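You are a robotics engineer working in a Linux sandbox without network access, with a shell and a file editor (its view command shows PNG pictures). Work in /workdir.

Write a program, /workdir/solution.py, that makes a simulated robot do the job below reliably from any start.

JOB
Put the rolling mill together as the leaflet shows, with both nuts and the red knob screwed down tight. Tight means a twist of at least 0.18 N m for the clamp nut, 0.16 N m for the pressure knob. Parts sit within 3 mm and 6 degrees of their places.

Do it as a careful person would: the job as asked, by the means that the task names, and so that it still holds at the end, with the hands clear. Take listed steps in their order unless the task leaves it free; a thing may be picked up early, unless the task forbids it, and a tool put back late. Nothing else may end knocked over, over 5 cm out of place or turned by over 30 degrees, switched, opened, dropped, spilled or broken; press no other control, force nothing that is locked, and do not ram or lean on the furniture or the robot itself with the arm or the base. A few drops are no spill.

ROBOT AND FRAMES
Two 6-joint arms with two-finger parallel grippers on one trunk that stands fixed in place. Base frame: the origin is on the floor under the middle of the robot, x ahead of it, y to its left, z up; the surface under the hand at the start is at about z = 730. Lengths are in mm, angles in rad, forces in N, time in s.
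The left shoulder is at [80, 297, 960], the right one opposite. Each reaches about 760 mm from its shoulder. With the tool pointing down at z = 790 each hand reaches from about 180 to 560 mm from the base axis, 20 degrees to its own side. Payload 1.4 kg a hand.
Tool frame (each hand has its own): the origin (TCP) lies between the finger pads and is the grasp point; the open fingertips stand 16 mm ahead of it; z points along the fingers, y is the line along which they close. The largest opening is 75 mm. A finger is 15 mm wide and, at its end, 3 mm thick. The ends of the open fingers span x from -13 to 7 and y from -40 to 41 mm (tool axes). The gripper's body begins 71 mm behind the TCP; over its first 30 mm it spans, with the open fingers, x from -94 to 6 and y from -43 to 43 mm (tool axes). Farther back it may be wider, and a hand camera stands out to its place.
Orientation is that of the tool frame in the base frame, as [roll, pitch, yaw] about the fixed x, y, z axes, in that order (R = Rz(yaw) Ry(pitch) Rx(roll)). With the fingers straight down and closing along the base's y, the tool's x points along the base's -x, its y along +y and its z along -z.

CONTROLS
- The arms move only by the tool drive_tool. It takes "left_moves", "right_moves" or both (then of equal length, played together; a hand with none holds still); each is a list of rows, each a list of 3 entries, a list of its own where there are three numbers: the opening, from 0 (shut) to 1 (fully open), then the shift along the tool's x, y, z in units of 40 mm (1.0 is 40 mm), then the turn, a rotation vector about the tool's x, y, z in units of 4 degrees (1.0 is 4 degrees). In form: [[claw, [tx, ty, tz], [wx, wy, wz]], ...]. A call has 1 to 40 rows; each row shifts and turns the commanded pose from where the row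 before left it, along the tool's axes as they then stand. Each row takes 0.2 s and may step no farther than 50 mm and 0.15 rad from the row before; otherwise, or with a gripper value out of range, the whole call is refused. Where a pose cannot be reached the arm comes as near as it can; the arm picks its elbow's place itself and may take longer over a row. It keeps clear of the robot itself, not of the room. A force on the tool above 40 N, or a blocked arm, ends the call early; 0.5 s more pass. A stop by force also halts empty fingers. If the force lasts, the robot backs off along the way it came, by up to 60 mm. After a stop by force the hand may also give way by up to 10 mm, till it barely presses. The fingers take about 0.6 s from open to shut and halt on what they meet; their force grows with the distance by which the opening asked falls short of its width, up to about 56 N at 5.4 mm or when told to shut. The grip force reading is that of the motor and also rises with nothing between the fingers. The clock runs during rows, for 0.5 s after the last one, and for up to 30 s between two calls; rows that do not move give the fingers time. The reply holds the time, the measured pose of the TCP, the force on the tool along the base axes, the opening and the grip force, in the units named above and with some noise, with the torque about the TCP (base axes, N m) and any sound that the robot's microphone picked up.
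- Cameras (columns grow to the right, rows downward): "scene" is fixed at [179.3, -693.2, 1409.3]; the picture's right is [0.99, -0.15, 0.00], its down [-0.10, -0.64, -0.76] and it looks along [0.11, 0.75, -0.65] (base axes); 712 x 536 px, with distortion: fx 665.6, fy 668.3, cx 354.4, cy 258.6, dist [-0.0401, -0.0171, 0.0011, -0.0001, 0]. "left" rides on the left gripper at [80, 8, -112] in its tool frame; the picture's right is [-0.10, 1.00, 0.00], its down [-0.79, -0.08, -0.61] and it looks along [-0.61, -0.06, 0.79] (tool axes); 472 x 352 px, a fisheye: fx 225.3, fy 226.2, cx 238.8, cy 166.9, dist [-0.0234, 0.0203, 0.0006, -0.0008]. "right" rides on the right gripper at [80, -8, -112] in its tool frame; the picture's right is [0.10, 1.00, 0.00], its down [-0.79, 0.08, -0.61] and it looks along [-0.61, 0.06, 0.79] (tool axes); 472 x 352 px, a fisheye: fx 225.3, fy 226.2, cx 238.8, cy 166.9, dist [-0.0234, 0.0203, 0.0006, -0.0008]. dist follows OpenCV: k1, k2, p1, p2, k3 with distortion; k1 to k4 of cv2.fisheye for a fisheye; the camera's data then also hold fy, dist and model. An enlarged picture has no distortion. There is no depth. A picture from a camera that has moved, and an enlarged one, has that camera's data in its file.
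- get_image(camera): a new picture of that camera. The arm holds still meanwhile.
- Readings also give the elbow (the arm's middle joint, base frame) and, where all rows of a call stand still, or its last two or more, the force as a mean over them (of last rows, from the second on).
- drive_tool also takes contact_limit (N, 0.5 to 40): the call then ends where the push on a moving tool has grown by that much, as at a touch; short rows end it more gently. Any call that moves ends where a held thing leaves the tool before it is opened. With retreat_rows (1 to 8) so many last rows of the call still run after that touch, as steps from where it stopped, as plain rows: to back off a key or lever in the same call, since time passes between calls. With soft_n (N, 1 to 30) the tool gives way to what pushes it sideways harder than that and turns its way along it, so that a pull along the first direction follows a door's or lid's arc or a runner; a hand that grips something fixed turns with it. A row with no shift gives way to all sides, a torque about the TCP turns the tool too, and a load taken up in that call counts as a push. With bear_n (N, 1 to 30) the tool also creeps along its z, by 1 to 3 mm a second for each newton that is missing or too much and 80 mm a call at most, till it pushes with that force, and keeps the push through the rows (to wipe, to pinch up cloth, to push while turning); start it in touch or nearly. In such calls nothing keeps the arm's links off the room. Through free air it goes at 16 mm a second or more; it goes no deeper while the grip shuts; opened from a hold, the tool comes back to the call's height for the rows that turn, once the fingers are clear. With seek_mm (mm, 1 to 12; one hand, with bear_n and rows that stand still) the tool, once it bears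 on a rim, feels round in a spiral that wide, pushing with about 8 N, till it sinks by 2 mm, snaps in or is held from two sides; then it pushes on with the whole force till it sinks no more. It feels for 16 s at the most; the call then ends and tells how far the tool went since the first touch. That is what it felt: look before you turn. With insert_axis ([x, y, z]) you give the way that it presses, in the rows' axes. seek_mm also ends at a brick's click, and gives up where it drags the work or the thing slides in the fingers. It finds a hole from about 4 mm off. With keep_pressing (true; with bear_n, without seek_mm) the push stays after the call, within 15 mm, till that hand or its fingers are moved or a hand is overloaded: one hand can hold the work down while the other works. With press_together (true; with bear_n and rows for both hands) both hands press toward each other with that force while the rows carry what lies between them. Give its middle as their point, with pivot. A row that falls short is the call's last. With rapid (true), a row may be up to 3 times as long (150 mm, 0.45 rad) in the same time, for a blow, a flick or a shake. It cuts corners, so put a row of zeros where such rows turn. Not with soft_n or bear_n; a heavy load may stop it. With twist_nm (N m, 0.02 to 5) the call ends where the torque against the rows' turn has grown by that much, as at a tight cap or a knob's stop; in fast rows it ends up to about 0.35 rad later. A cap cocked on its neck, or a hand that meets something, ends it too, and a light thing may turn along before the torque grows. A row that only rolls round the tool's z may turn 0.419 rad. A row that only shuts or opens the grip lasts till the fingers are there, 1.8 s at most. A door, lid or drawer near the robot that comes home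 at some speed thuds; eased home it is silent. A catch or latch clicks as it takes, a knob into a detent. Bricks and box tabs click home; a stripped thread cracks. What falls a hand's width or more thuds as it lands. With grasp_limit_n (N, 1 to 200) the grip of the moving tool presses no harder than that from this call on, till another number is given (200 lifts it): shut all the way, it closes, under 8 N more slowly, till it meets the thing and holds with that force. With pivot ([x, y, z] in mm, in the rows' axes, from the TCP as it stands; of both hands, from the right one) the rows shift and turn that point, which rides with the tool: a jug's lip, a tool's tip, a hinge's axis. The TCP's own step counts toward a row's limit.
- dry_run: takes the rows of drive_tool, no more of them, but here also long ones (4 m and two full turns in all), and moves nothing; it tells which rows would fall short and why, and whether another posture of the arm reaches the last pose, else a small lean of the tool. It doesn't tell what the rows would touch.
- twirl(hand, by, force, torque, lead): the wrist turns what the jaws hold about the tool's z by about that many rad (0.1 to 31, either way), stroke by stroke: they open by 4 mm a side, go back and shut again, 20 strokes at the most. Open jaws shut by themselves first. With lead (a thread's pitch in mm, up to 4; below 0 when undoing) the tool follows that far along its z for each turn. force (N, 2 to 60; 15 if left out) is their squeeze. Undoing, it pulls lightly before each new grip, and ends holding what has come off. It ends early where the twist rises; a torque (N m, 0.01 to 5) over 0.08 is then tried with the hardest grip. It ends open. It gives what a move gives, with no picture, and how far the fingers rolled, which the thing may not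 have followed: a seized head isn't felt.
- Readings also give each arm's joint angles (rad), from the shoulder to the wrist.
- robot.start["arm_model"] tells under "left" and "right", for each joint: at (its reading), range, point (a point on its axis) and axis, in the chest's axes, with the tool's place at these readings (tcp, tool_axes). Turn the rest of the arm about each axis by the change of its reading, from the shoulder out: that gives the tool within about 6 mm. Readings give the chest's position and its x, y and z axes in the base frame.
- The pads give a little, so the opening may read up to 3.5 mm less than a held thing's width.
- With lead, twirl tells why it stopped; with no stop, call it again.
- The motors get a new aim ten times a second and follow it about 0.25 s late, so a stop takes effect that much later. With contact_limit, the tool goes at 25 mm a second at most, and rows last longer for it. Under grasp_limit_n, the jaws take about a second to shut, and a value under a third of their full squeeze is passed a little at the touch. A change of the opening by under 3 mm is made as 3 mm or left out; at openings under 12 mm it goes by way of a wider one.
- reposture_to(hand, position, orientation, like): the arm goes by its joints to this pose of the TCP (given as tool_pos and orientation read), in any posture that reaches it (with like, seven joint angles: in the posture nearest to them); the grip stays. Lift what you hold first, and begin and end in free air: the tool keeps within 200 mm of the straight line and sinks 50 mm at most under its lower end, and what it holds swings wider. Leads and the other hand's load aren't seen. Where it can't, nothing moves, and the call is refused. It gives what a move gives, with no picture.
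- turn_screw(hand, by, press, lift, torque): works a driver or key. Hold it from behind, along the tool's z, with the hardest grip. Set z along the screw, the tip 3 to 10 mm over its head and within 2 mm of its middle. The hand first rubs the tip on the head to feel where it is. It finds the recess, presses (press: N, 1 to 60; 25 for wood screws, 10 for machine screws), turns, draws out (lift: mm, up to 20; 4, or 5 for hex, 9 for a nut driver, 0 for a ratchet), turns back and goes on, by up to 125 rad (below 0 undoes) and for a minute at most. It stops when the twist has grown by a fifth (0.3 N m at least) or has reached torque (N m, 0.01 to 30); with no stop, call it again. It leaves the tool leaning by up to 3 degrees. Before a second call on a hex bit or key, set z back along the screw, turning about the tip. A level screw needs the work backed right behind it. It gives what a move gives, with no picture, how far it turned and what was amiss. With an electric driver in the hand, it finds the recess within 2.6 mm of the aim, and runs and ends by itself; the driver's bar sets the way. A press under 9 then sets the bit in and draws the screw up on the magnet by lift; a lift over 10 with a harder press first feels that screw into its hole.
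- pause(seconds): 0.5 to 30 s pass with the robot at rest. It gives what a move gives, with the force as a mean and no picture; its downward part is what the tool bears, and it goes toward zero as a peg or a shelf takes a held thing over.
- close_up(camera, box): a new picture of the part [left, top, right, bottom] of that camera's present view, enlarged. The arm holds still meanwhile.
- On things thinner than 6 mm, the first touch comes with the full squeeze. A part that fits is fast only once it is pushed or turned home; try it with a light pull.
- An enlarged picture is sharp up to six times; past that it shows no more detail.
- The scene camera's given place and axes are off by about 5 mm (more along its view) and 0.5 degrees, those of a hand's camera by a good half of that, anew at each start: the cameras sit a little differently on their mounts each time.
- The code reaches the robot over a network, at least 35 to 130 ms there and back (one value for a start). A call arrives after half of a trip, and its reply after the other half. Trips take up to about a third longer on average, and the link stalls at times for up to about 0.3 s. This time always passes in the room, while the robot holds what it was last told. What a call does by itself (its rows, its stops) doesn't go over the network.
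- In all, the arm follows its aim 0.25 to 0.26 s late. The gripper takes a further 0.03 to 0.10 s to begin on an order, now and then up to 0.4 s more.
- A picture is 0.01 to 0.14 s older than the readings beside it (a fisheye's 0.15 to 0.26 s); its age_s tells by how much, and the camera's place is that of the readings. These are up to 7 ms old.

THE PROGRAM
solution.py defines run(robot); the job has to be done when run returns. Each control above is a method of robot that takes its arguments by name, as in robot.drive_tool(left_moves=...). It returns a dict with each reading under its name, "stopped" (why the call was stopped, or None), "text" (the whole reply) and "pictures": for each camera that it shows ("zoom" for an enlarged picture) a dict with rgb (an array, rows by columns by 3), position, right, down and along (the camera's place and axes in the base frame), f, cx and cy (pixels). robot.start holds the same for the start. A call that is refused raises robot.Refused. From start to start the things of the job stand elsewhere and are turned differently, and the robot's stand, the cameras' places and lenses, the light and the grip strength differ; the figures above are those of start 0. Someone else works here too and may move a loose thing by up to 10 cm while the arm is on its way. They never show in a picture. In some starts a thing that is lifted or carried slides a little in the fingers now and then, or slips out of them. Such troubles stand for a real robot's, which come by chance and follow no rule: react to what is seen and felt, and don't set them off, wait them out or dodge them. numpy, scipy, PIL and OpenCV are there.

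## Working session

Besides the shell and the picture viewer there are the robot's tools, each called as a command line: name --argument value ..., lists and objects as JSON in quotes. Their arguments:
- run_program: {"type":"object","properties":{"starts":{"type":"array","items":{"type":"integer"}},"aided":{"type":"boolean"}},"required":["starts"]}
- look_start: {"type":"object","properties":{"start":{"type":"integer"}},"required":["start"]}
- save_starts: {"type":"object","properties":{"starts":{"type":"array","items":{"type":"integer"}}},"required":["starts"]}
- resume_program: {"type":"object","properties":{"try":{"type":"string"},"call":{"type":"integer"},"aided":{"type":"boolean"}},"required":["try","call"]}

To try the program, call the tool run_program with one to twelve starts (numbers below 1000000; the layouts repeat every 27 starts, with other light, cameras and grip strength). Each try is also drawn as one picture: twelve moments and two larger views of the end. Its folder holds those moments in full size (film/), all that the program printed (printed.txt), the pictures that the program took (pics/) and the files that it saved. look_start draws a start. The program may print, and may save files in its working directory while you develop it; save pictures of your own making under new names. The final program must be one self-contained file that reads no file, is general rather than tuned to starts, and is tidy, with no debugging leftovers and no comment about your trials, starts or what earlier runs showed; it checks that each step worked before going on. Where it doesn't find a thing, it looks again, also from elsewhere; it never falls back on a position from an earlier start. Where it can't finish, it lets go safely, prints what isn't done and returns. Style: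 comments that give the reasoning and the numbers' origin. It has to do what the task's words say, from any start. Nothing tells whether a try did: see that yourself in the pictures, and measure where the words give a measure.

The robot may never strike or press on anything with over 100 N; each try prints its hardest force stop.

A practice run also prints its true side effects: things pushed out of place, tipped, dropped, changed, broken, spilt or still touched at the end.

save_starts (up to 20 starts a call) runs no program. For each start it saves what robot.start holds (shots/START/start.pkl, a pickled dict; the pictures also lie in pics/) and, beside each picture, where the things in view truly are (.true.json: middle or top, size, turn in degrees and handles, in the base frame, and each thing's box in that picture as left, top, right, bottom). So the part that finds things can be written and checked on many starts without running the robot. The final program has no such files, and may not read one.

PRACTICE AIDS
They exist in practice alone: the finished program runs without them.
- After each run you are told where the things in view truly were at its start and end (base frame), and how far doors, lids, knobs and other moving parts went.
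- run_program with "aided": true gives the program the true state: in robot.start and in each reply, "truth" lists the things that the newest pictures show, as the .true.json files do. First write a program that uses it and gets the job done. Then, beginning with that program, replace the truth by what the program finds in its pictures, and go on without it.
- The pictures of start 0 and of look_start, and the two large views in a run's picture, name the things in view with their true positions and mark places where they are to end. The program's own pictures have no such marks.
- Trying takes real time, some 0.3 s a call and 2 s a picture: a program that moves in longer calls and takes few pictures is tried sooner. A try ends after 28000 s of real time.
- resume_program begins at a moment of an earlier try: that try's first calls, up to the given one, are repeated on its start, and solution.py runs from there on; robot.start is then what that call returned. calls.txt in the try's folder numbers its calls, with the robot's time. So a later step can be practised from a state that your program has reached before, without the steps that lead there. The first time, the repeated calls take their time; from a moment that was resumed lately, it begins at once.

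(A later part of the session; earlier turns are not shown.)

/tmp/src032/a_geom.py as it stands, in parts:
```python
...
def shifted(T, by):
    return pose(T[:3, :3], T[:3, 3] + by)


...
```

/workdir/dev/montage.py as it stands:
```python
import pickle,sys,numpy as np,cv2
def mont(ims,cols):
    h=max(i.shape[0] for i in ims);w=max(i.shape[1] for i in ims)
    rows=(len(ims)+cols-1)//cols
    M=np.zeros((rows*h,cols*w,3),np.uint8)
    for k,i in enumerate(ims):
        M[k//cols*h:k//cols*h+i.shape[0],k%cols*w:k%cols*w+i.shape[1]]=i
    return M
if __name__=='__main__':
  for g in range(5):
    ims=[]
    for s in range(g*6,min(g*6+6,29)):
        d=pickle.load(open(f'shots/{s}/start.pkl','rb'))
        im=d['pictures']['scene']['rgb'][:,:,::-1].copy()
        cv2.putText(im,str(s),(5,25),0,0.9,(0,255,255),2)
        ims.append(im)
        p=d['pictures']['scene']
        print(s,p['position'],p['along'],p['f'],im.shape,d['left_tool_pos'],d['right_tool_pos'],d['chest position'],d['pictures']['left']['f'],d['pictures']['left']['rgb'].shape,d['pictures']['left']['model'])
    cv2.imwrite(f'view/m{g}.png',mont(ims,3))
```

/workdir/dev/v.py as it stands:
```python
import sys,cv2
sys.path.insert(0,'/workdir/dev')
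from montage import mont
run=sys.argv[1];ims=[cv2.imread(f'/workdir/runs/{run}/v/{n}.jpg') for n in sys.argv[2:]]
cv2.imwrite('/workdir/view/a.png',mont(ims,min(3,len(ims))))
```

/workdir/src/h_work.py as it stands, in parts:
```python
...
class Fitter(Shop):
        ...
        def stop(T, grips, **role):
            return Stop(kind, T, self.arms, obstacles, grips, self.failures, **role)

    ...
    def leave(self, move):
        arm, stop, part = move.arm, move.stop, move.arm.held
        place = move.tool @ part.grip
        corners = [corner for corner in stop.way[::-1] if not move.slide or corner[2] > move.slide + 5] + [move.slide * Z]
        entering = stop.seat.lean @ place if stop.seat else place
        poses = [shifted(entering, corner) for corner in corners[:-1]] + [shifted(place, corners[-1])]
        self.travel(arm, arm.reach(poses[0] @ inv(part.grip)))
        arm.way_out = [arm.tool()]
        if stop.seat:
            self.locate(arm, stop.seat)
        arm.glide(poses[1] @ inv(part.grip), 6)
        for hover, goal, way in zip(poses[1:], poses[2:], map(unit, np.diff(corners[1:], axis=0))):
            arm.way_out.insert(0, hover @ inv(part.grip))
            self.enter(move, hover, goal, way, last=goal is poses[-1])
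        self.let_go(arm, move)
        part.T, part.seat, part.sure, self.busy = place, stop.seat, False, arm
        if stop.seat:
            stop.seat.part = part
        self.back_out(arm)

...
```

```bash
cd /workdir && sed -n 1,75p src/c_parts.py; sed -n 165,198p src/c_parts.py; python dev/v.py 033_start89 234 235 238 239 368 369
```

```text
# ----------------------------------------------------------------------------------------------
# The kit, measured from close-up pictures.  Each part is drawn as it sits in the finished mill:
# x toward the back, y along the rollers toward the hand wheel, z up.
# ----------------------------------------------------------------------------------------------

BOTH = (-1, 1)
BRIDGE_HEIGHT = 127                               # the middle of the 10 mm plate on the posts


def frame_shape():
    """Origin on the mat, midway between the four posts."""
    pieces = [box(-69.7, 49.3, -91.5, 59.5, 0, 12)]
    for sy in BOTH:
        pieces.append(box(-13.5, 13.5, sy * 35.1, sy * 52.9, 12, 40))
        post = np.vstack([box(13.5, 28.9, 35.1, 52.9, 12, 119.3), box(15.3, 27.1, 36.9, 51.1, 12, 122)])
        pieces += [post * [sx, sy, 1] for sx in BOTH]
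        pieces.append(lathe([(2.95, 122), (2.95, 146.7), (2, 147.8)], at=(-sy * 21.25, sy * 44, 0), sides=18))
    pieces += walls(-60.3, -37.7, -11.3, 11.3, 12, 28.2, 3.9) + walls(-30.7, 30.7, -90.8, -53.3, 12, 20.2, 2.9)
    label = np.array([[-61.9, -74.9, 12], [-47.8, -74.9, 12], [-47.8, -34.8, 12], [-61.9, -34.8, 12]])
    return Shape(pieces, [(label, Z)], step=2.5)


def block_shape(height):
    """H-shaped from above, with a U groove whose centre is 6.8 mm under the top."""
    top = height / 2
    groove = [(6.25 * math.sin(a), top - 6.8 - 6.25 * math.cos(a)) for a in np.radians(np.arange(0, 91, 18))]
    groove += [(6.25, top - 2), (8.2, top)]
    pieces = [box(-13, 13, -12.05, 12.05, -top, groove[0][1])]
    for s in BOTH:
        pieces += [prism([(s * a[0], a[1]), (s * b[0], b[1]), (s * 13, a[1]), (s * 13, b[1])], -12.05, 12.05)
                   for a, b in zip(groove, groove[1:])]
        pieces += [box(s * 13, s * 17.9, sy * 9.45, sy * 12.05, -top, top) for sy in BOTH]
    return Shape(pieces, step=1.2)


def roller_shape(long_ends):
    pieces = [lathe([(16.6, -30.3), (17, -29.9), (17, 29.9), (16.6, 30.3)], 1)]
    pieces += [lathe([(6, s * 30.3), (6, s * 57.2)], 1, sides=18) for s in BOTH]
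    pieces += [lathe([(5, s * 57.2), (5, s * 77.9), (3.5, s * 79.7)], 1, sides=18) for s in long_ends]
    return Shape(pieces, step=2)


def yoke_shape():
    pieces = [box(-12.9, 12.9, -54, 54, -1.3, 13)]
    for s in BOTH:
        pieces += [box(-17.9, 17.9, s * 54, s * 56.6, -13, 13), box(-12.9, 12.9, s * 35.6, s * 54, -13, -1.3)]
    return Shape(pieces, step=2)


def gear_shape():
    tooth = prism([(14.6, -1.55), (14.6, 1.55), (18.6, -0.78), (18.6, 0.78)], -7.05, 7.05)
    pieces = [lathe([(15.1, -7.05), (15.1, 7.05)], 1, sides=22)] + [tooth @ rot_y(k * 360 / 22).T for k in range(22)]
    return Shape(pieces, [circle(6.25, s * 7.05 * Y, s * Y) for s in BOTH], step=2.4)


def guard_shape():
    pieces = [box(-25.9, 25.9, -14, 14, 48, 50.7), box(-25.9, 25.9, -14, -11.6, -50.7, 48)]
    return Shape(pieces + [box(s * 25.9, s * 23.5, -11.6, 14, -50.7, 48) for s in BOTH], step=2.5)


def wheel_shape():
    pieces = [lathe([(34.1, -5.1), (35.4, -3), (35.4, 3), (34.1, 5.1)], 1, sides=36)]
    pieces += [lathe([(11, s * 5.1), (11, s * 9.9)], 1) for s in BOTH]
    return Shape(pieces, [circle(5.35, s * 9.9 * Y, s * Y) for s in BOTH], step=2)


def rest_shape():
    peg = np.vstack([box(-5.9, 5.9, -5.9, 5.9, -30.5, 21.9), box(-4.9, 4.9, -4.9, 4.9, -32, 21.9)])
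    lips = [box(-16.9, 16.9, s * 27.9, s * 25.5, 26.3, 32.2) for s in BOTH]
    return Shape([peg, box(-16.9, 16.9, -27.9, 27.9, 21.9, 26.3)] + lips, step=2)


def bridge_shape():
class Seat:
    """A part's place, and the way out of it as offsets (mm); the part goes in by that way backward.
    slide is how far it may be left to sink in its guides where the hand cannot follow it down;
    lean is by how many degrees it is tipped toward the gear side, about its foot, until it comes down."""

    def __init__(self, kind, place, way, slide=0, lean=0, twist=None):
        self.kind, self.T, self.way, self.slide, self.twist = kind, pose(p=place), np.array(way, float), slide, twist
        self.lean = turned(np.eye(4), rot_x(lean), place + kind.shape.low * Z)
        self.part = None


def leaflet_steps():
    """The seats in the leaflet's order.  Heights add up from the frame's sills (40) and the parts' sizes;
    each way passes 7 mm clear of where the part enters its guides, and ends clear of the studs (148)."""
    def up(*heights):
        return [h * Z for h in heights]

    return [
        *(Seat(SHORT_BLOCK, (0, s * 44, 49.5), up(89, 124), slide=24) for s in BOTH),
        Seat(PLAIN_ROLLER, (0, 0, 52), up(26, 94, 124), slide=12),
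        *(Seat(TALL_BLOCK, (0, s * 44, 76), up(70, 105), slide=12) for s in BOTH),
        Seat(DIMPLED_ROLLER, (0, 0, 86), up(26, 60, 90), slide=6),
        Seat(YOKE, (0, 0, 106), up(36, 70)),
        *(Seat(GEAR, (0, -64.5, z), [(0, -29, 0), (0, -42, 40)]) for z in (52, 86)),
        # Upright, the guard's top would pass the yoke by only 1.4 mm.
        Seat(GUARD, (0, -72, 62.7), [(0, 0, 17), (0, -34, 17), (0, -45, 38)], lean=4),
        Seat(WHEEL, (0, 67.7, 52), [(0, 29, 0), (0, 42, 40)]),
        Seat(REST, (-49, 0, 42.7), [(0, 0, 24), (-20, 0, 49)], slide=12),
        Seat(BRIDGE, (0, 0, BRIDGE_HEIGHT), up(33, 58)),
        *(Seat(NUT, (-s * 21.25, s * 44, 146), up(16, 41), twist=0.18) for s in BOTH),
        Seat(KNOB, (0, 0, 156), up(10, 45), twist=0.16)]


KIT = [seat.kind for seat in leaflet_steps()]
```

View /workdir/view/a.png

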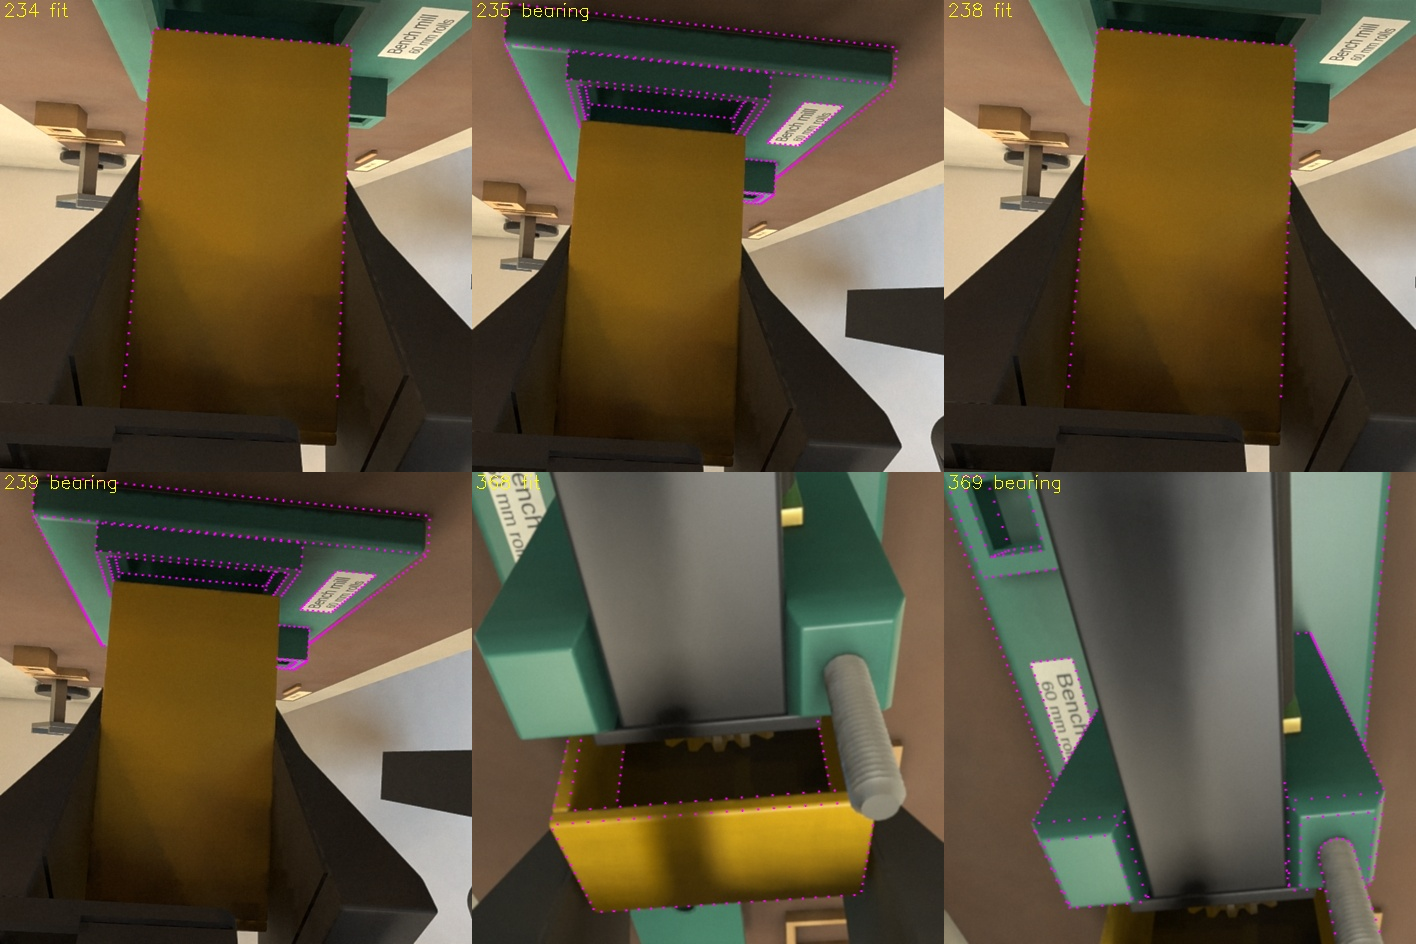

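```bash
cd /workdir && for d in runs/03[23]_start*; do echo "== $(basename $d)"; awk '/ STEP 9 /{on=1} / STEP 10 /{on=0} on && /route/{r=$0; sub(/.*> /,"",r)} on && /lined up/{l=$0; sub(/\] \[.*/,"]",l); sub(/c[0-9]+ lined up/,"",l)} on && /advance/{a=$0; sub(/c[0-9]+ advance/,"",a); if(l!=""){s="L" l; l=""} s=s " A" a} on && / jam /{j++} on && / end /{e=e $3 $4 $5 $6 " "} END{print r, "jams", j+0; print "   " s; print "   " e}' $d/log.txt | tr -s ' ' | cut -c1-220; done
```

```text
== 032_start30
l tilt0 x[-0. 1. -0.] w52+16 s0 @[ 0. -76. 67.] jams 1
 L [ 2.4 -0.1 1. 0.1 -0.4 0.1] A 17.58 [ 0.1 0.4 -0.2 0.3 0. -0.3]
 [-0.70.1-0.40.7 
== 032_start31
r tilt30 x[ 0. -0.9 -0.5] w52+16 s0 @[ 0. -96. 104.] jams 0
 L [-0.8 -0.4 -0.6 -0. 0.2 -0.1] A 14.58 [ 0.1 0.4 0.4 0.5 0. -0.2]
 [0.6-0.61.3 
== 032_start38
r tilt15 x[-0. 1. 0.3] w52+16 s0 @[ 0. -73. 67.] jams 0
 L [-0. 2.6 0.9 0.4 -0.2 0.3] A 17.61 [-0.5 1. 0.5 0.6 0.1 -0.2]
 [0.5-0.71.1 
== 032_start51
r tilt45 x[ 0. -0.7 -0.7] w52+16 s0 @[ 0. -78. 57.] jams 2
 L [-0.5 -0.4 0.2 0.4 0.2 0.3] A 16.69 [-0.7 1.4 3.9 0.5 0. 0. ] A 16.69 [ 0.7 0.7 0. 0.5 -0. 0.1]
 [0.50.0.4 
== 032_start53
r tilt60 x[ 0. -0.5 -0.9] w52+16 s0 @[ 0. -83. 60.] jams 0
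 L [-0.6 0.3 0.1 -0.5 0.3 -0.3] A 16.30 [0.4 3.2 7.4 1.6 0. 0.5] A 16.30 [1.3 2.6 7.3 1.4 0.2 0.4] A 16.30 [ 0.8 -0.8 0.8 -0.1 0.2 -0.4]
 [-0.1-0.80.8-0.1 
== 032_start68
r tilt15 x[-0. 1. 0.3] w52+16 s0 @[ 0. -73. 67.] jams 0
 L [ 0.5 0.4 2.4 0.1 0.1 -0.2] A 19.04 [ 0.8 2.1 6. 0.8 -0.1 0.2] A 19.04 [ 0.6 -0.5 0.3 -0. -0.1 0. ]
 [-0.30.7-0.-0. 
== 032_start69
l tilt0 x[-0. 1. -0.] w52+16 s0 @[ 0. -72. 59.] jams 1
 L [-0.1 -0.4 3.7 -0.4 -0.2 0.1] A 20.59 [ 0.8 1.5 -0.1 0.4 0.3 -0.3]
 [-0.2-0.-0.70.6 
== 032_start76
r tilt60 x[ 0. -0.5 -0.9] w52+16 s0 @[ 0. -93. 66.] jams 0
 L [-0.3 -0.5 -0.1 -0.2 0.3 0. ] A 15.45 [0.7 3.2 7. 1.6 0. 0.8] A 15.45 [1.4 2.1 7.1 1.4 0.1 0.3] A 15.45 [ 1.1 -0.9 0.6 0.1 0.1 -0.2]
 [0.-1.10.1 
== 033_start104
 jams 0
 
 
== 033_start86
r tilt15 x[-0. 1. 0.3] w52+16 s0 @[ 0. -73. 67.] jams 0
 L [ 0.5 0.7 1.8 0.2 -0.1 -0.2] A 18.64 [-1. 1.1 1.7 0. 0.2 -0. ]
 [-0.60.71.70.1 [0.0.7-0.2 
== 033_start87
l tilt0 x[-0. 1. -0.] w52+16 s0 @[ 0. -72. 59.] jams 3
 L [ 0.7 -0.6 1.3 -0.1 -0.1 -0.1] A 17.86 [-0.6 1.4 10.1 0.6 0. 0. ] A 17.86 [-1.3 -0.1 2.1 -0.2 -0.2 0. ]
 [-0.62.92.8-0.1 [-0.52.82.70.1 [-0.52.72.70.2 
== 033_start89
l tilt15 x[-0. 1. -0.3] w52+16 s0 @[ 0. -87. 83.] jams 17
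 L [-2.4 0.9 -3.6 0.4 0.5 0. ] A 11.96 [-3.6 0.7 6.2 0.6 0.2 -0.1] A 11.96 [-2.3 -1.3 2.5 -0.3 0.1 -0.1]
 [-0.6-0.22.4-0.2 [-0.4-0.16.30.4 [0.20.5.7 [0.20.38.3 [0.4-0.7.5 [0.40.8.5 [0.90.73.7 [-0.10.5-1.-0.4 
== 033_start90
l tilt0 x[-0. 1. -0.] w52+16 s0 @[ 0. -72. 59.] jams 1
 L [-0.6 -0.4 2.1 -0.1 -0. -0.2] A 18.98 [-3.6 0.9 7. 0.7 0.3 -0.3] A 18.98 [-0.1 -1.2 1.3 -0. -0.1 -0.2]
 [0.50.51.6 [-0.31.2-0.41.2 
== 033_start91
l tilt0 x[-0. 1. -0.] w52+16 s0 @[ 0. -72. 59.] jams 0
 L [-1. -0.1 -0.4 -0. 0.1 0. ] A 16.39 [ 0.4 0.3 0.1 0.2 -0.3 -0. ]
 [-0.3-0.20.10.4 
== 033_start97
r tilt60 x[ 0. -0.5 -0.9] w52+16 s0 @[ -0. -94. 89.] jams 1
 L [ 0.2 0.2 -4.1 -0.2 0.1 0.1] A 11.39 [-1.3 0.9 4.9 1. -0.4 0.3] A 11.39 [ 0.7 -0.1 1.6 0.1 -0.2 0.1]
 [0.30.52. [-0.20.4-0.-0.5 
== 033_start98
l tilt0 x[-0. 1. -0.] w52+16 s0 @[ 0. -72. 59.] jams 0
 L [-0.4 0.2 -0.2 0.2 0.1 0.1] A 16.63 [-1.7 1.8 6.4 0.2 0.1 -0.2] A 16.63 [ 0.6 -1.9 6.1 -0.4 -0.5 -0.2] A 16.63 [-1. -1. 3. -0.1 -0.1 -0.1] A 16.63 [ 0.8 -0.6 -2.1 -0.3 -0.3 -0. ]
 [0.5-0.6-0.7 
```

```bash
cd /workdir && python - <<'E'
p='src/c_parts.py';s=open(p).read()
s=s.replace("""    lean is by how many degrees it is tipped toward the gear side, about its foot, until it comes down.\"\"\"""","""    lean is by how many degrees it is tipped toward the gear side, about its foot's edge, until it is let go.\"\"\"""")
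s=s.replace("place + kind.shape.low * Z)","place + kind.shape.low * (Y + Z))")
s=s.replace("(0, -45, 38)], lean=4)","(0, -45, 38)], lean=3)")
open(p,'w').write(s)
p='src/h_work.py';s=open(p).read()
s=s.replace("""        entering = stop.seat.lean @ place if stop.seat else place
        poses = [shifted(entering, corner) for corner in corners[:-1]] + [shifted(place, corners[-1])]
""","""        poses = [shifted(stop.seat.lean @ place if stop.seat else place, corner) for corner in corners]
""")
open(p,'w').write(s)
E
grep -n "lean" src/*.py | cut -c1-160
python - <<'E'
import glob,re
print(' '*14,' '.join('%5d'%k for k in range(16)))
for d in sorted(glob.glob('/workdir/runs/03[23]_start*')):
    k=-1;J=[0]*17;S=[0]*17;R=[0]*17
    for l in open(d+'/log.txt'):
        m=re.match(r'c\d+ STEP (-?\d+)',l)
        if m: k=int(m.group(1))
        if ' jam ' in l: J[k]+=1
        if ' SETBACK ' in l: S[k]+=1
        if ' route ' in l: R[k]+=1
    print('%-14s'%d.split('/')[-1],' '.join('%5s'%(('' if R[k]==1 else 'r%d'%R[k])+('j%d'%J[k] if J[k] else '')+('s%d'%S[k] if S[k] else '') or '.') for k in range(16)))
E
```

```text
src/c_parts.py:168:    lean is by how many degrees it is tipped toward the gear side, about its foot's edge, until it is let go."""
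src/c_parts.py:170:    def __init__(self, kind, place, way, slide=0, lean=0, twist=None):
src/c_parts.py:172:        self.lean = turned(np.eye(4), rot_x(lean), place + kind.shape.low * (Y + Z))
src/c_parts.py:190:        Seat(GUARD, (0, -72, 62.7), [(0, 0, 17), (0, -34, 17), (0, -45, 38)], lean=3),
src/e_room.py:25:# An A3 card that leans back at 60 degrees; the origin is in the middle of its foot.
src/e_room.py:112:        # Mostly draw near the direct way, and leaning toward a raised hand.
src/f_find.py:243:    """A part may lean on the mat's rim or on a nest: tries leaning poses near a guess, and keeps the best."""
src/f_find.py:245:    leans = [rot_z(way) @ rot_x(lean) @ rot_z(turn - way) @ guess.T[:3, :3]
src/f_find.py:246:             for lean in (12, 25) for way in range(0, 360, 45) for turn in (-8, 0, 8)]
src/f_find.py:247:    tries = [T for view in views for _, T in best_lies(kind, centre, view, 9, [kind.resting(R) for R in leans], 2)]
src/h_work.py:340:        poses = [shifted(stop.seat.lean @ place if stop.seat else place, corner) for corner in corners]
                   0     1     2     3     4     5     6     7     8     9    10    11    12    13    14    15
032_start30        .  r2s1    r2     .    r2     .     .  r4s2     .  r3j1    r2     .     .     .     .    r2
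032_start31        .     .    r2     .  r2j1  r3s2     .     .    r2     .     .  r5s1     .  r2s1     .    r2
032_start38       j1    r2     .     .    r2     .     .    r3     .     .     .     .     .     .  r2s1 r3j12s2
032_start51        .     .     .     .    r2    r2     .     .     .  r2j2     .     .     .     . r3j12s2    r2
032_start53        .     .     .     .     .     .    r2     .    r2  r6s1     .     .     .     .     .     .
032_start68        .     .     .     . r4j6s2    r2     .    r2     .    r4    r2     .     .     .     .  r4s2
032_start69        .    r2     .     .     .     .     .    r2     . r4j1s1     .     .  r2s1     .     .    r2
032_start76        .    r2     .     .     .     .     .     .    r3  r3s1     . r2j6s1     .     .     .     .
033_start104     r45    r0    r0    r0    r0    r0    r0    r0    r0    r0    r0    r0    r0    r0    r0    r0
033_start86        .     .     .     .     .     .    j1     .    r3    r2     .     .     .     .     .    r2
033_start87     r2s1     .     .     .     .     .  r3s1     .    r2    j3     .    j2     .     .     .     .
033_start89        .     .     .     .     . r3j1s1     .     .     . r4j17s2     .     .     .     .    r2     .
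033_start90        .     .     .     .    r3    r2     .    r3    r2  r2j1     .    r2     .     .  r2s1     .
033_start91        .     .     .     .     .     .     .    r2     .    r3     .     .     .     .     .     .
033_start97        .  r4s1     .    j1  r5s2     .     .     .  r3s1    j1     .     .     .    s1  r2s1     .
033_start98        .     .     .  r2s1     .     .    r2  r2s1    r2    r2     .     .     .     .     .    r2
```

```bash
cd /workdir && cat src/a_geom.py src/b_view.py
```

```text
import collections
import contextlib
import functools
import itertools
import math

import cv2
import numpy as np
from scipy.optimize import least_squares
from scipy.spatial import ConvexHull, cKDTree
from scipy.spatial.distance import cdist

# ----------------------------------------------------------------------------------------------
# Rigid motions.  A pose is a 4x4 matrix in mm; rot_x, rot_y and rot_z take degrees.
# ----------------------------------------------------------------------------------------------

X, Y, Z = np.eye(3)
norm = np.linalg.norm


def unit(v):
    return np.asarray(v, float) / max(norm(v), 1e-12)


def rot(vector):
    """Rotation matrix of a rotation vector (rad)."""
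    return cv2.Rodrigues(np.asarray(vector, float))[0]


def rotvec(R):
    """Rotation vector of a rotation matrix; exact also for very small turns."""
    w = np.array([R[2, 1] - R[1, 2], R[0, 2] - R[2, 0], R[1, 0] - R[0, 1]]) / 2
    s, c = norm(w), (R[0, 0] + R[1, 1] + R[2, 2] - 1) / 2
    if c < -0.99:
        return cv2.Rodrigues(np.ascontiguousarray(R[:3, :3]))[0].ravel()
    return w * (math.atan2(s, c) / s) if s > 1e-12 else w


def nearest_rotation(M):
    u, _, vt = np.linalg.svd(M)
    return u @ vt


def rot_x(deg):
    return rot(X * math.radians(deg))


def rot_y(deg):
    return rot(Y * math.radians(deg))


def rot_z(deg):
    return rot(Z * math.radians(deg))


def swing(a, b):
    """The least rotation that takes direction a to direction b."""
    a, b = unit(a), unit(b)
    w = np.cross(a, b)
    if norm(w) < 1e-9:
        return np.eye(3) if a @ b > 0 else rot(math.pi * unit(np.cross(a, [0.36, 0.48, 0.8])))
    return rot(unit(w) * math.atan2(norm(w), a @ b))


def pose(R=None, p=None):
    T = np.eye(4)
    if R is not None:
        T[:3, :3] = R
    if p is not None:
        T[:3, 3] = p
    return T


def inv(T):
    return pose(T[:3, :3].T, -T[:3, :3].T @ T[:3, 3])


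def apply(T, points):
    return np.asarray(points) @ T[:3, :3].T + T[:3, 3]


def shifted(T, by):
    return pose(T[:3, :3], T[:3, 3] + by)


def turned(T, R, about):
    return pose(R @ T[:3, :3], about + R @ (T[:3, 3] - about))


def gap(A, B):
    """Distance (mm) and angle (degrees) between two poses."""
    return norm(A[:3, 3] - B[:3, 3]), math.degrees(norm(rotvec(A[:3, :3].T @ B[:3, :3])))


def between(A, B, s):
    return pose(A[:3, :3] @ rot(s * rotvec(A[:3, :3].T @ B[:3, :3])), A[:3, 3] + s * (B[:3, 3] - A[:3, 3]))


# ----------------------------------------------------------------------------------------------
# Shapes: unions of convex pieces, with the edges that a camera can see on them.
# ----------------------------------------------------------------------------------------------

def box(x0, x1, y0, y1, z0, z1):
    return np.array(list(itertools.product((x0, x1), (y0, y1), (z0, z1))), float)


def lathe(profile, axis=2, at=(0, 0, 0), sides=24):
    """Convex body of revolution about y or z from (radius, place along the axis) pairs."""
    a = np.arange(sides) * 2 * np.pi / sides
    rings = np.vstack([np.c_[r * np.cos(a), r * np.sin(a), np.full(sides, h)] for r, h in profile])
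    return (rings[:, [0, 2, 1]] if axis == 1 else rings) + at


def prism(outline, y0, y1):
    """Convex outline in the x-z plane, drawn out along y."""
    return np.array([(x, y, z) for x, z in outline for y in (y0, y1)], float)


def walls(x0, x1, y0, y1, z0, z1, thick):
    return [box(x0, x0 + thick, y0, y1, z0, z1), box(x1 - thick, x1, y0, y1, z0, z1),
            box(x0 + thick, x1 - thick, y0, y0 + thick, z0, z1), box(x0 + thick, x1 - thick, y1 - thick, y1, z0, z1)]


def circle(radius, centre, normal):
    """A line drawn on a face (the rim of a hole): its points and the face's normal."""
    return lathe([(radius, 0)]) @ swing(Z, normal).T + centre, np.asarray(normal, float)


class Shape:
    def __init__(self, pieces, lines=(), step=1.5):
        self.pieces, self.lines, planes, edges = [], list(lines), [], []
        for points in pieces:
            hull = ConvexHull(points)
            eq = hull.equations
            self.pieces.append(points[hull.vertices])
            planes.append(eq[np.unique(np.round(eq, 5) + 0.0, axis=0, return_index=True)[1]])
            for i, (corners, others) in enumerate(zip(hull.simplices, hull.neighbors)):
                for k, j in enumerate(others):
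                    if i < j and eq[i, :3] @ eq[j, :3] < 0.9999:
                        edges.append((points[corners[k - 1]], points[corners[k - 2]], eq[i, :3], eq[j, :3]))
        self.first = np.cumsum([0] + [len(p) for p in planes[:-1]])
        self.planes = np.vstack(planes).astype(np.float32)
        self.corners = np.vstack(self.pieces)
        self.hull = self.corners[ConvexHull(self.corners).vertices]
        self.low, self.high = self.corners.min(0), self.corners.max(0)
        self.middle = (self.low + self.high) / 2
        self.radius = norm(self.hull - self.middle, axis=1).max()
        edges += [(a, b, n, n) for loop, n in lines for a, b in zip(loop, np.roll(loop, 1, 0))]
        self._sample_edges(edges, step)
        self.sketches = {}

    def _sample_edges(self, edges, step):
        rows = []
        for a, b, n1, n2 in edges:
            length = norm(b - a)
            n = max(1, round(length / step))
            rows += [np.r_[a + (b - a) * (i + 0.5) / n, (b - a) / length, n1, n2, length / n] for i in range(n)]
        rows = np.array(rows)
        point, along, n1, n2 = rows[:, :3], rows[:, 3:6], rows[:, 6:9], rows[:, 9:12]
        # Where pieces join, an edge may be buried or lie in a flat face: see how much of a small
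        # ring round it is inside the body.  Half means flat, all means buried.
        a = (np.arange(24) + 0.5) * np.pi / 12
        side = np.cross(along, n1)
        filled = np.mean([self.distance(point + 0.1 * (np.cos(t) * n1 + np.sin(t) * side)) < 1e-3 for t in a], 0)
        bend = (n1 * n2).sum(1)
        drawn, rounded = bend > 0.9999, (bend > 0.93) & (bend <= 0.9999)
        keep = np.where(drawn | rounded, filled < 0.55, (abs(filled - 0.5) > 0.05) & (filled < 0.9))
        keep &= ~rounded | (self.distance(point + 0.1 * (n1 + n2)) > 0.05)
        self.point, self.along, self.n1, self.n2 = point[keep], along[keep], n1[keep], n2[keep]
        self.length, self.rounded = rows[keep, 12], rounded[keep]

    def distance(self, points):
        """Signed distance to the body; a little too small off its edges and corners."""
        d = self.planes[:, :3] @ np.asarray(points, np.float32).T + self.planes[:, 3:]
        return np.maximum.reduceat(d, self.first).min(0)

    def skin(self):
        """Points about 4 mm apart all over the body, for telling how near it comes to other things."""
        grid = np.stack(np.meshgrid(*(np.linspace(a + 0.2, b - 0.2, 2 + int((b - a) / 5))
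                                      for a, b in zip(self.low, self.high))), -1).reshape(-1, 3)
        points = np.vstack([self.corners, self.point, grid[abs(self.distance(grid) + 1.5) < 1.5]])
        return points[np.unique(np.floor(points / 4), axis=0, return_index=True)[1]]

    def hides(self, eye, points, slack=0.03):
        """Which of the points the body hides from the eye (both in the body's frame)."""
        ray = points - eye
        t = np.clip(ray @ (self.middle - eye) / (ray * ray).sum(1), 0, 1)
        near = np.flatnonzero(norm(eye + ray * t[:, None] - self.middle, axis=1) < self.radius)
        hidden = np.zeros(len(points), bool)
        if len(near):
            height = (self.planes[:, :3] @ eye + self.planes[:, 3] + slack).astype(np.float32)[:, None]
            rate = self.planes[:, :3] @ ray[near].T.astype(np.float32) + np.float32(1e-9)
            with np.errstate(divide='ignore', invalid='ignore'):
                t = -height / rate
            enter = np.maximum.reduceat(np.where(rate < 0, t, 0), self.first)
            leave = np.minimum.reduceat(np.where(rate > 0, t, 1), self.first)
            hidden[near] = (enter < np.minimum(leave, 1)).any(0)
        return hidden

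    def seen_edges(self, eye, limit=400):
        """Edge samples that the eye sees, and whether each lies on an outline."""
        sight = eye - self.point
        f1, f2 = (self.n1 * sight).sum(1) > 0, (self.n2 * sight).sum(1) > 0
        index = np.flatnonzero(np.where(self.rounded, f1 != f2, f1 | f2))
        if len(index) > 2 * limit:
            index = index[np.linspace(0, len(index) - 1, 2 * limit).astype(int)]
        index = index[~self.hides(eye, self.point[index])]
        return index, f1[index] != f2[index]

    def sketch(self, direction):
        """The look from afar, kept for directions 10 degrees apart: points on edges, the same a step along
        their edges and points spread over the outline's area; then that edge length and that area."""
        key = tuple(np.round(6 * direction).astype(int))
        if key not in self.sketches:
            sight = unit(np.add(key, 0.01))
            eye = self.middle + 400 * sight
            index, outline = self.seen_edges(eye, 10000)
            total = np.cumsum(self.length[index] * np.where(outline, 1, 0.6) * norm(np.cross(self.along[index], sight), axis=1))
            index = index[np.searchsorted(total, (np.arange(80) + 0.5) * total[-1] / 80)]
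            across = np.linspace(-self.radius, self.radius, 30)
            grid = self.middle + np.array([(a, b, 0) for a in across for b in across]) @ swing(Z, sight).T
            grid = grid[self.hides(eye, 2 * grid - eye)]
            inner = grid[np.linspace(0, len(grid) - 1, 80).astype(int)]
            self.sketches[key] = (np.vstack([self.point[index], self.point[index] + self.along[index], inner]),
                                  total[-1], len(grid) * (across[1] - across[0]) ** 2)
        return self.sketches[key]


# ----------------------------------------------------------------------------------------------
# Pictures, and fitting a shape's edges to them.
# ----------------------------------------------------------------------------------------------

def camera_pose(picture):
    return pose(nearest_rotation(np.array([picture['right'], picture['down'], picture['along']]).T), picture['position'])


class View:
    """An enlarged (so undistorted) picture, where it was taken from, and what blocks its sight."""

    def __init__(self, picture, T=None):
        self.rgb = picture['rgb']
        self.T = camera_pose(picture) if T is None else T
        self.f, self.centre = picture['f'], np.array([picture['cx'], picture['cy']])
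        self.size = np.array(self.rgb.shape[1::-1])
        self.blockers, self.maps = [], {}

    def move(self, by):
        self.T, self.blockers = by @ self.T, [(shape, by @ T) for shape, T in self.blockers]

    def slopes(self):
        """Gradients of the three colours, as shares of the brightness nearby so that dark parts count too."""
        smooth = cv2.GaussianBlur(self.rgb.astype(np.float32), (0, 0), 0.9)
        level = cv2.GaussianBlur(smooth, (0, 0), 4) + 30
        return [cv2.Sobel(smooth, cv2.CV_32F, *d, scale=0.125) / level for d in ((1, 0), (0, 1))]

    def crests(self):
        """Weight and direction of edges, thinned to one pixel so that a strong one does not count as several."""
        gx, gy = self.slopes
        xx, yy, xy = (cv2.blur((a * b).mean(2), (3, 3)) for a, b in ((gx, gx), (gy, gy), (gx, gy)))
        strength = np.sqrt(np.hypot(xx - yy, 2 * xy))
        angle = np.arctan2(2 * xy, xx - yy) / 2
        u, v = np.meshgrid(*(np.arange(n, dtype=np.float32) for n in self.size))
        c, s = np.cos(angle), np.sin(angle)
        beside = np.maximum(*(cv2.remap(strength, u + k * c, v + k * s, cv2.INTER_LINEAR) for k in (-1, 1)))
        return edge_weight(strength) * (beside <= strength), angle

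    def greens(self):
        """Where green paint shows: its green is 1.3 to 1.7 times its red, that of steel about 0.9 times."""
        red, green, _ = np.moveaxis(cv2.blur(self.rgb.astype(np.float32), (3, 3)) + 5, -1, 0)
        return green > 1.15 * red

    def project(self, points):
        x = (points - self.T[:3, 3]) @ self.T[:3, :3]
        return self.f * x[..., :2] / np.maximum(x[..., 2:], 1e-3) + self.centre

    def ray(self, pixel):
        d = (np.asarray(pixel, float) - self.centre) / self.f
        return np.concatenate([d, np.ones(d.shape[:-1] + (1,))], -1) @ self.T[:3, :3].T

    def on_level(self, pixel, z):
        d = self.ray(pixel)
        return self.T[:3, 3] + d * (z - self.T[2, 3]) / d[..., 2:]

    def scale(self, point):
        """Pixels per mm at a point."""
        return self.f / max((point - self.T[:3, 3]) @ self.T[:3, 2], 1.0)

    def shows(self, points, border=3, blockers=None):
        pixel = self.project(points)
        ok = ((pixel > border) & (pixel < self.size - 1 - border)).all(1)
        for shape, T in self.blockers if blockers is None else blockers:
            back = inv(T)
            if ok.any():
                ok[ok] = ~shape.hides(apply(back, self.T[:3, 3]), apply(back, points[ok]))
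        return ok

    def edges(self, shape, T, limit=400):
        """The shape's edge samples in sight: index, outline flag, pixel, unit normal, length in pixels."""
        index, outline = shape.seen_edges(apply(inv(T), self.T[:3, 3]), limit)
        points = apply(T, shape.point[index])
        pixel = self.project(points)
        way = self.project(points + 0.1 * shape.along[index] @ T[:3, :3].T) - pixel
        stretch = norm(way, axis=1) + 1e-9
        ok = self.shows(points) & (stretch > 0.02 * self.scale(T[:3, 3]))
        normal = np.c_[-way[:, 1], way[:, 0]] / stretch[:, None]
        return index[ok], outline[ok], pixel[ok], normal[ok], (10 * stretch * shape.length[index])[ok]

    def profile(self, pixel, normal, offsets):
        """Strength of edges that run square to each normal, at the given offsets along it."""
        at = (pixel[:, None] + normal[:, None] * offsets[None, :, None]).astype(np.float32)
        gx, gy = (cv2.remap(g, at[..., 0], at[..., 1], cv2.INTER_LINEAR) for g in self.slopes)
        nx, ny = normal[:, 0, None, None], normal[:, 1, None, None]
        across, along = ((gx * nx + gy * ny) ** 2).mean(2), ((gy * nx - gx * ny) ** 2).mean(2)
        return np.sqrt(np.maximum(across - 3 * along, 0))

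    def peaks(self, pixel, normal, reach, count=4):
        """Offsets and weights of the strongest edges within reach of each sample."""
        step = 0.7 if reach < 8 else 1.0
        offsets = np.arange(-math.ceil(reach / step) - 1, math.ceil(reach / step) + 2) * step
        g = self.profile(pixel, normal, offsets)
        left, mid, right = g[:, :-2], g[:, 1:-1], g[:, 2:]
        height = np.where((mid > left) & (mid >= right), mid, 0)
        place = offsets[1:-1] + step * np.clip(0.5 * (left - right) / np.minimum(left - 2 * mid + right, -1e-9), -1, 1)
        best = np.argsort(-height, axis=1)[:, :count]
        return np.take_along_axis(place, best, 1), edge_weight(np.take_along_axis(height, best, 1))


def edge_weight(slope):
    """0 for grain (slopes under about 0.005 a pixel), 1 for a clear edge."""
    return slope ** 2 / (slope ** 2 + 0.012 ** 2)


def stiffness(mm, degrees, axes=np.eye(3)):
    """Inverse covariance of a pose (shift, then turn) that is known this well along these axes."""
    both = np.kron(np.eye(2), axes)
    return both @ np.diag(1 / np.r_[np.ones(3) * mm, np.ones(3) * np.radians(degrees)] ** 2) @ both.T


def offset(T, reference):
    return np.r_[T[:3, 3] - reference[:3, 3], rotvec(T[:3, :3] @ reference[:3, :3].T)]


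def nudged(T, step):
    return pose(nearest_rotation(rot(step[3:]) @ T[:3, :3]), T[:3, 3] + step[:3])


def edge_terms(view, local, T, pixel, normal):
    """How far the samples lie along their normals from where they were, and that offset's Jacobian."""
    arm = local @ T[:3, :3].T
    x = (arm + T[:3, 3] - view.T[:3, 3]) @ view.T[:3, :3]
    flat = x[:, :2] / x[:, 2:]
    moved = ((view.f * flat + view.centre - pixel) * normal).sum(1)
    pull = (view.f / x[:, 2:] * np.c_[normal, -(normal * flat).sum(1)]) @ view.T[:3, :3].T
    return moved, np.c_[pull, np.cross(arm, pull)]


def fit(shape, T, views, prior, reaches=(2.0, 1.0, 0.5), expected=None, limit=400):
    """Pose at which the shape's edges lie on the pictures' edges, and its inverse covariance.

    Each round looks for edges within a reach (mm) of the projected ones and solves with weights that
    fade with distance.  The prior ties the pose to the expected one where the pictures say little."""
    expected = T if expected is None else expected
    information = prior
    for reach in reaches:
        found = []
        for view in views:
            index, _, pixel, normal, length = view.edges(shape, T, limit)
            if len(index) > 4:
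                pixels = max(2.5, reach * view.scale(T[:3, 3]))
                # Neighbouring samples share their errors, so about 12 pixels of edge count as one measure.
                found.append((view, shape.point[index], pixel, normal, np.minimum(length / 12, 1), pixels,
                              *view.peaks(pixel, normal, pixels)))
        for width in (0.7, 0.5, 0.35, 0.25):
            information, pull = prior.copy(), -prior @ offset(T, expected)
            for view, local, pixel, normal, share, pixels, place, weight in found:
                moved, J = edge_terms(view, local, T, pixel, normal)
                miss = place - moved[:, None]
                sigma = max(0.8, width * pixels)
                like = weight * np.exp(-0.5 * (miss / sigma) ** 2)
                pick = like.argmax(1)[:, None]
                w = share * np.take_along_axis(like, pick, 1)[:, 0] / sigma ** 2
                information = information + (J.T * w) @ J
                pull += (J.T * w) @ np.take_along_axis(miss, pick, 1)[:, 0]
            T = nudged(T, np.linalg.solve(information, pull))
    return T, information


def edge_match(shape, T, view, slack=0.25, once=False):
    """Share of the shape's edge length in sight that has an edge within slack (mm), and that length in mm.

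    With once, edges of the shape that fall on the same edge of the picture count as one."""
    index, outline, pixel, normal, length = view.edges(shape, T)
    if len(index) < 5:
        return 0.0, 0.0
    scale = view.scale(T[:3, 3])
    sigma = max(0.9, slack * scale)
    place, weight = view.peaks(pixel, normal, 2 * sigma)
    like = weight * np.exp(-0.5 * (place / sigma) ** 2)
    if once:
        pixel = pixel + normal * np.take_along_axis(place, like.argmax(1)[:, None], 1)
        across, along = (way @ pixel.T - (way * pixel).sum(1)[:, None] for way in (normal, normal[:, ::-1] * [1, -1]))
        same = (abs(across) < sigma) & (abs(normal @ normal.T) > 0.98)
        length = length / np.maximum((same * np.maximum(1 - abs(along) / length, 0)).sum(1), 1)
    return np.average(like.max(1), weights=length * np.where(outline, 1, 0.6)), length.sum() / scale


def slide_into_place(shape, T, view, reach, rolls=(0,), count=1):
    """The best poses that differ from T by a turn of the camera: up to reach mm across the picture."""
    scale = view.scale(T[:3, 3])
    cell = max(2, round(reach * scale / 25))
    n = math.ceil(reach * scale / cell)
    maps = direction_maps(view, cell)
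    eye, results = view.T[:3, 3], []
    for roll in rolls:
        rolled = turned(T, rot(unit(T[:3, 3] - eye) * math.radians(roll)), eye)
        _, outline, pixel, normal, length = view.edges(shape, rolled, 250)
        if len(pixel) > 4:
            score = sweep(maps, pixel / cell, normal, length * np.where(outline, 1, 0.6), n)
            tops = np.argwhere(score == cv2.dilate(score, np.ones((3, 3))))
            results += [(score[i, j], rolled, np.array([j - n, i - n]) * cell) for i, j in tops]
    results.sort(key=lambda r: -r[0])
    middle = view.project(T[:3, 3])
    return [turned(R, swing(view.ray(middle), view.ray(middle + d)), eye) for _, R, d in results[:count]]


DIRECTIONS = 12


def direction_maps(view, cell):
    """For each of 12 edge directions, how surely such an edge is near; one value per cell of pixels."""
    if cell in view.maps:
        return view.maps[cell]
    weight, angle = view.crests
    shrink = np.array([[1 / cell, 0, 0], [0, 1 / cell, 0]])
    size = tuple(int(n / cell) + 1 for n in view.size)
    spread = np.ones((2 * round(cell / 2) + 1,) * 2)
    maps = []
    for k in range(DIRECTIONS):
        fits = weight * np.square(np.square(np.maximum(np.cos(2 * (angle - k * math.pi / DIRECTIONS)), 0)))
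        small = cv2.warpAffine(cv2.dilate(fits.astype(np.float32), spread), shrink, size)
        maps.append(np.maximum(small, 0.6 * cv2.dilate(small, np.ones((3, 3)))))
    return view.maps.setdefault(cell, np.array(maps))


def sweep(maps, cells, normal, weight, n):
    """Mean of the direction maps under a set of edge samples, for all shifts of up to n cells."""
    k = np.round(np.arctan2(normal[:, 1], normal[:, 0]) * DIRECTIONS / np.pi).astype(int) % DIRECTIONS
    u, v = np.round(cells).astype(int).T
    padded = np.pad(maps, ((0, 0), (n + 1, n + 1), (n + 1, n + 1)))
    windows = np.lib.stride_tricks.sliding_window_view(padded, (2 * n + 1, 2 * n + 1), (1, 2))
    return np.tensordot((weight / weight.sum()).astype(np.float32), windows[k, v + 1, u + 1], 1)
```

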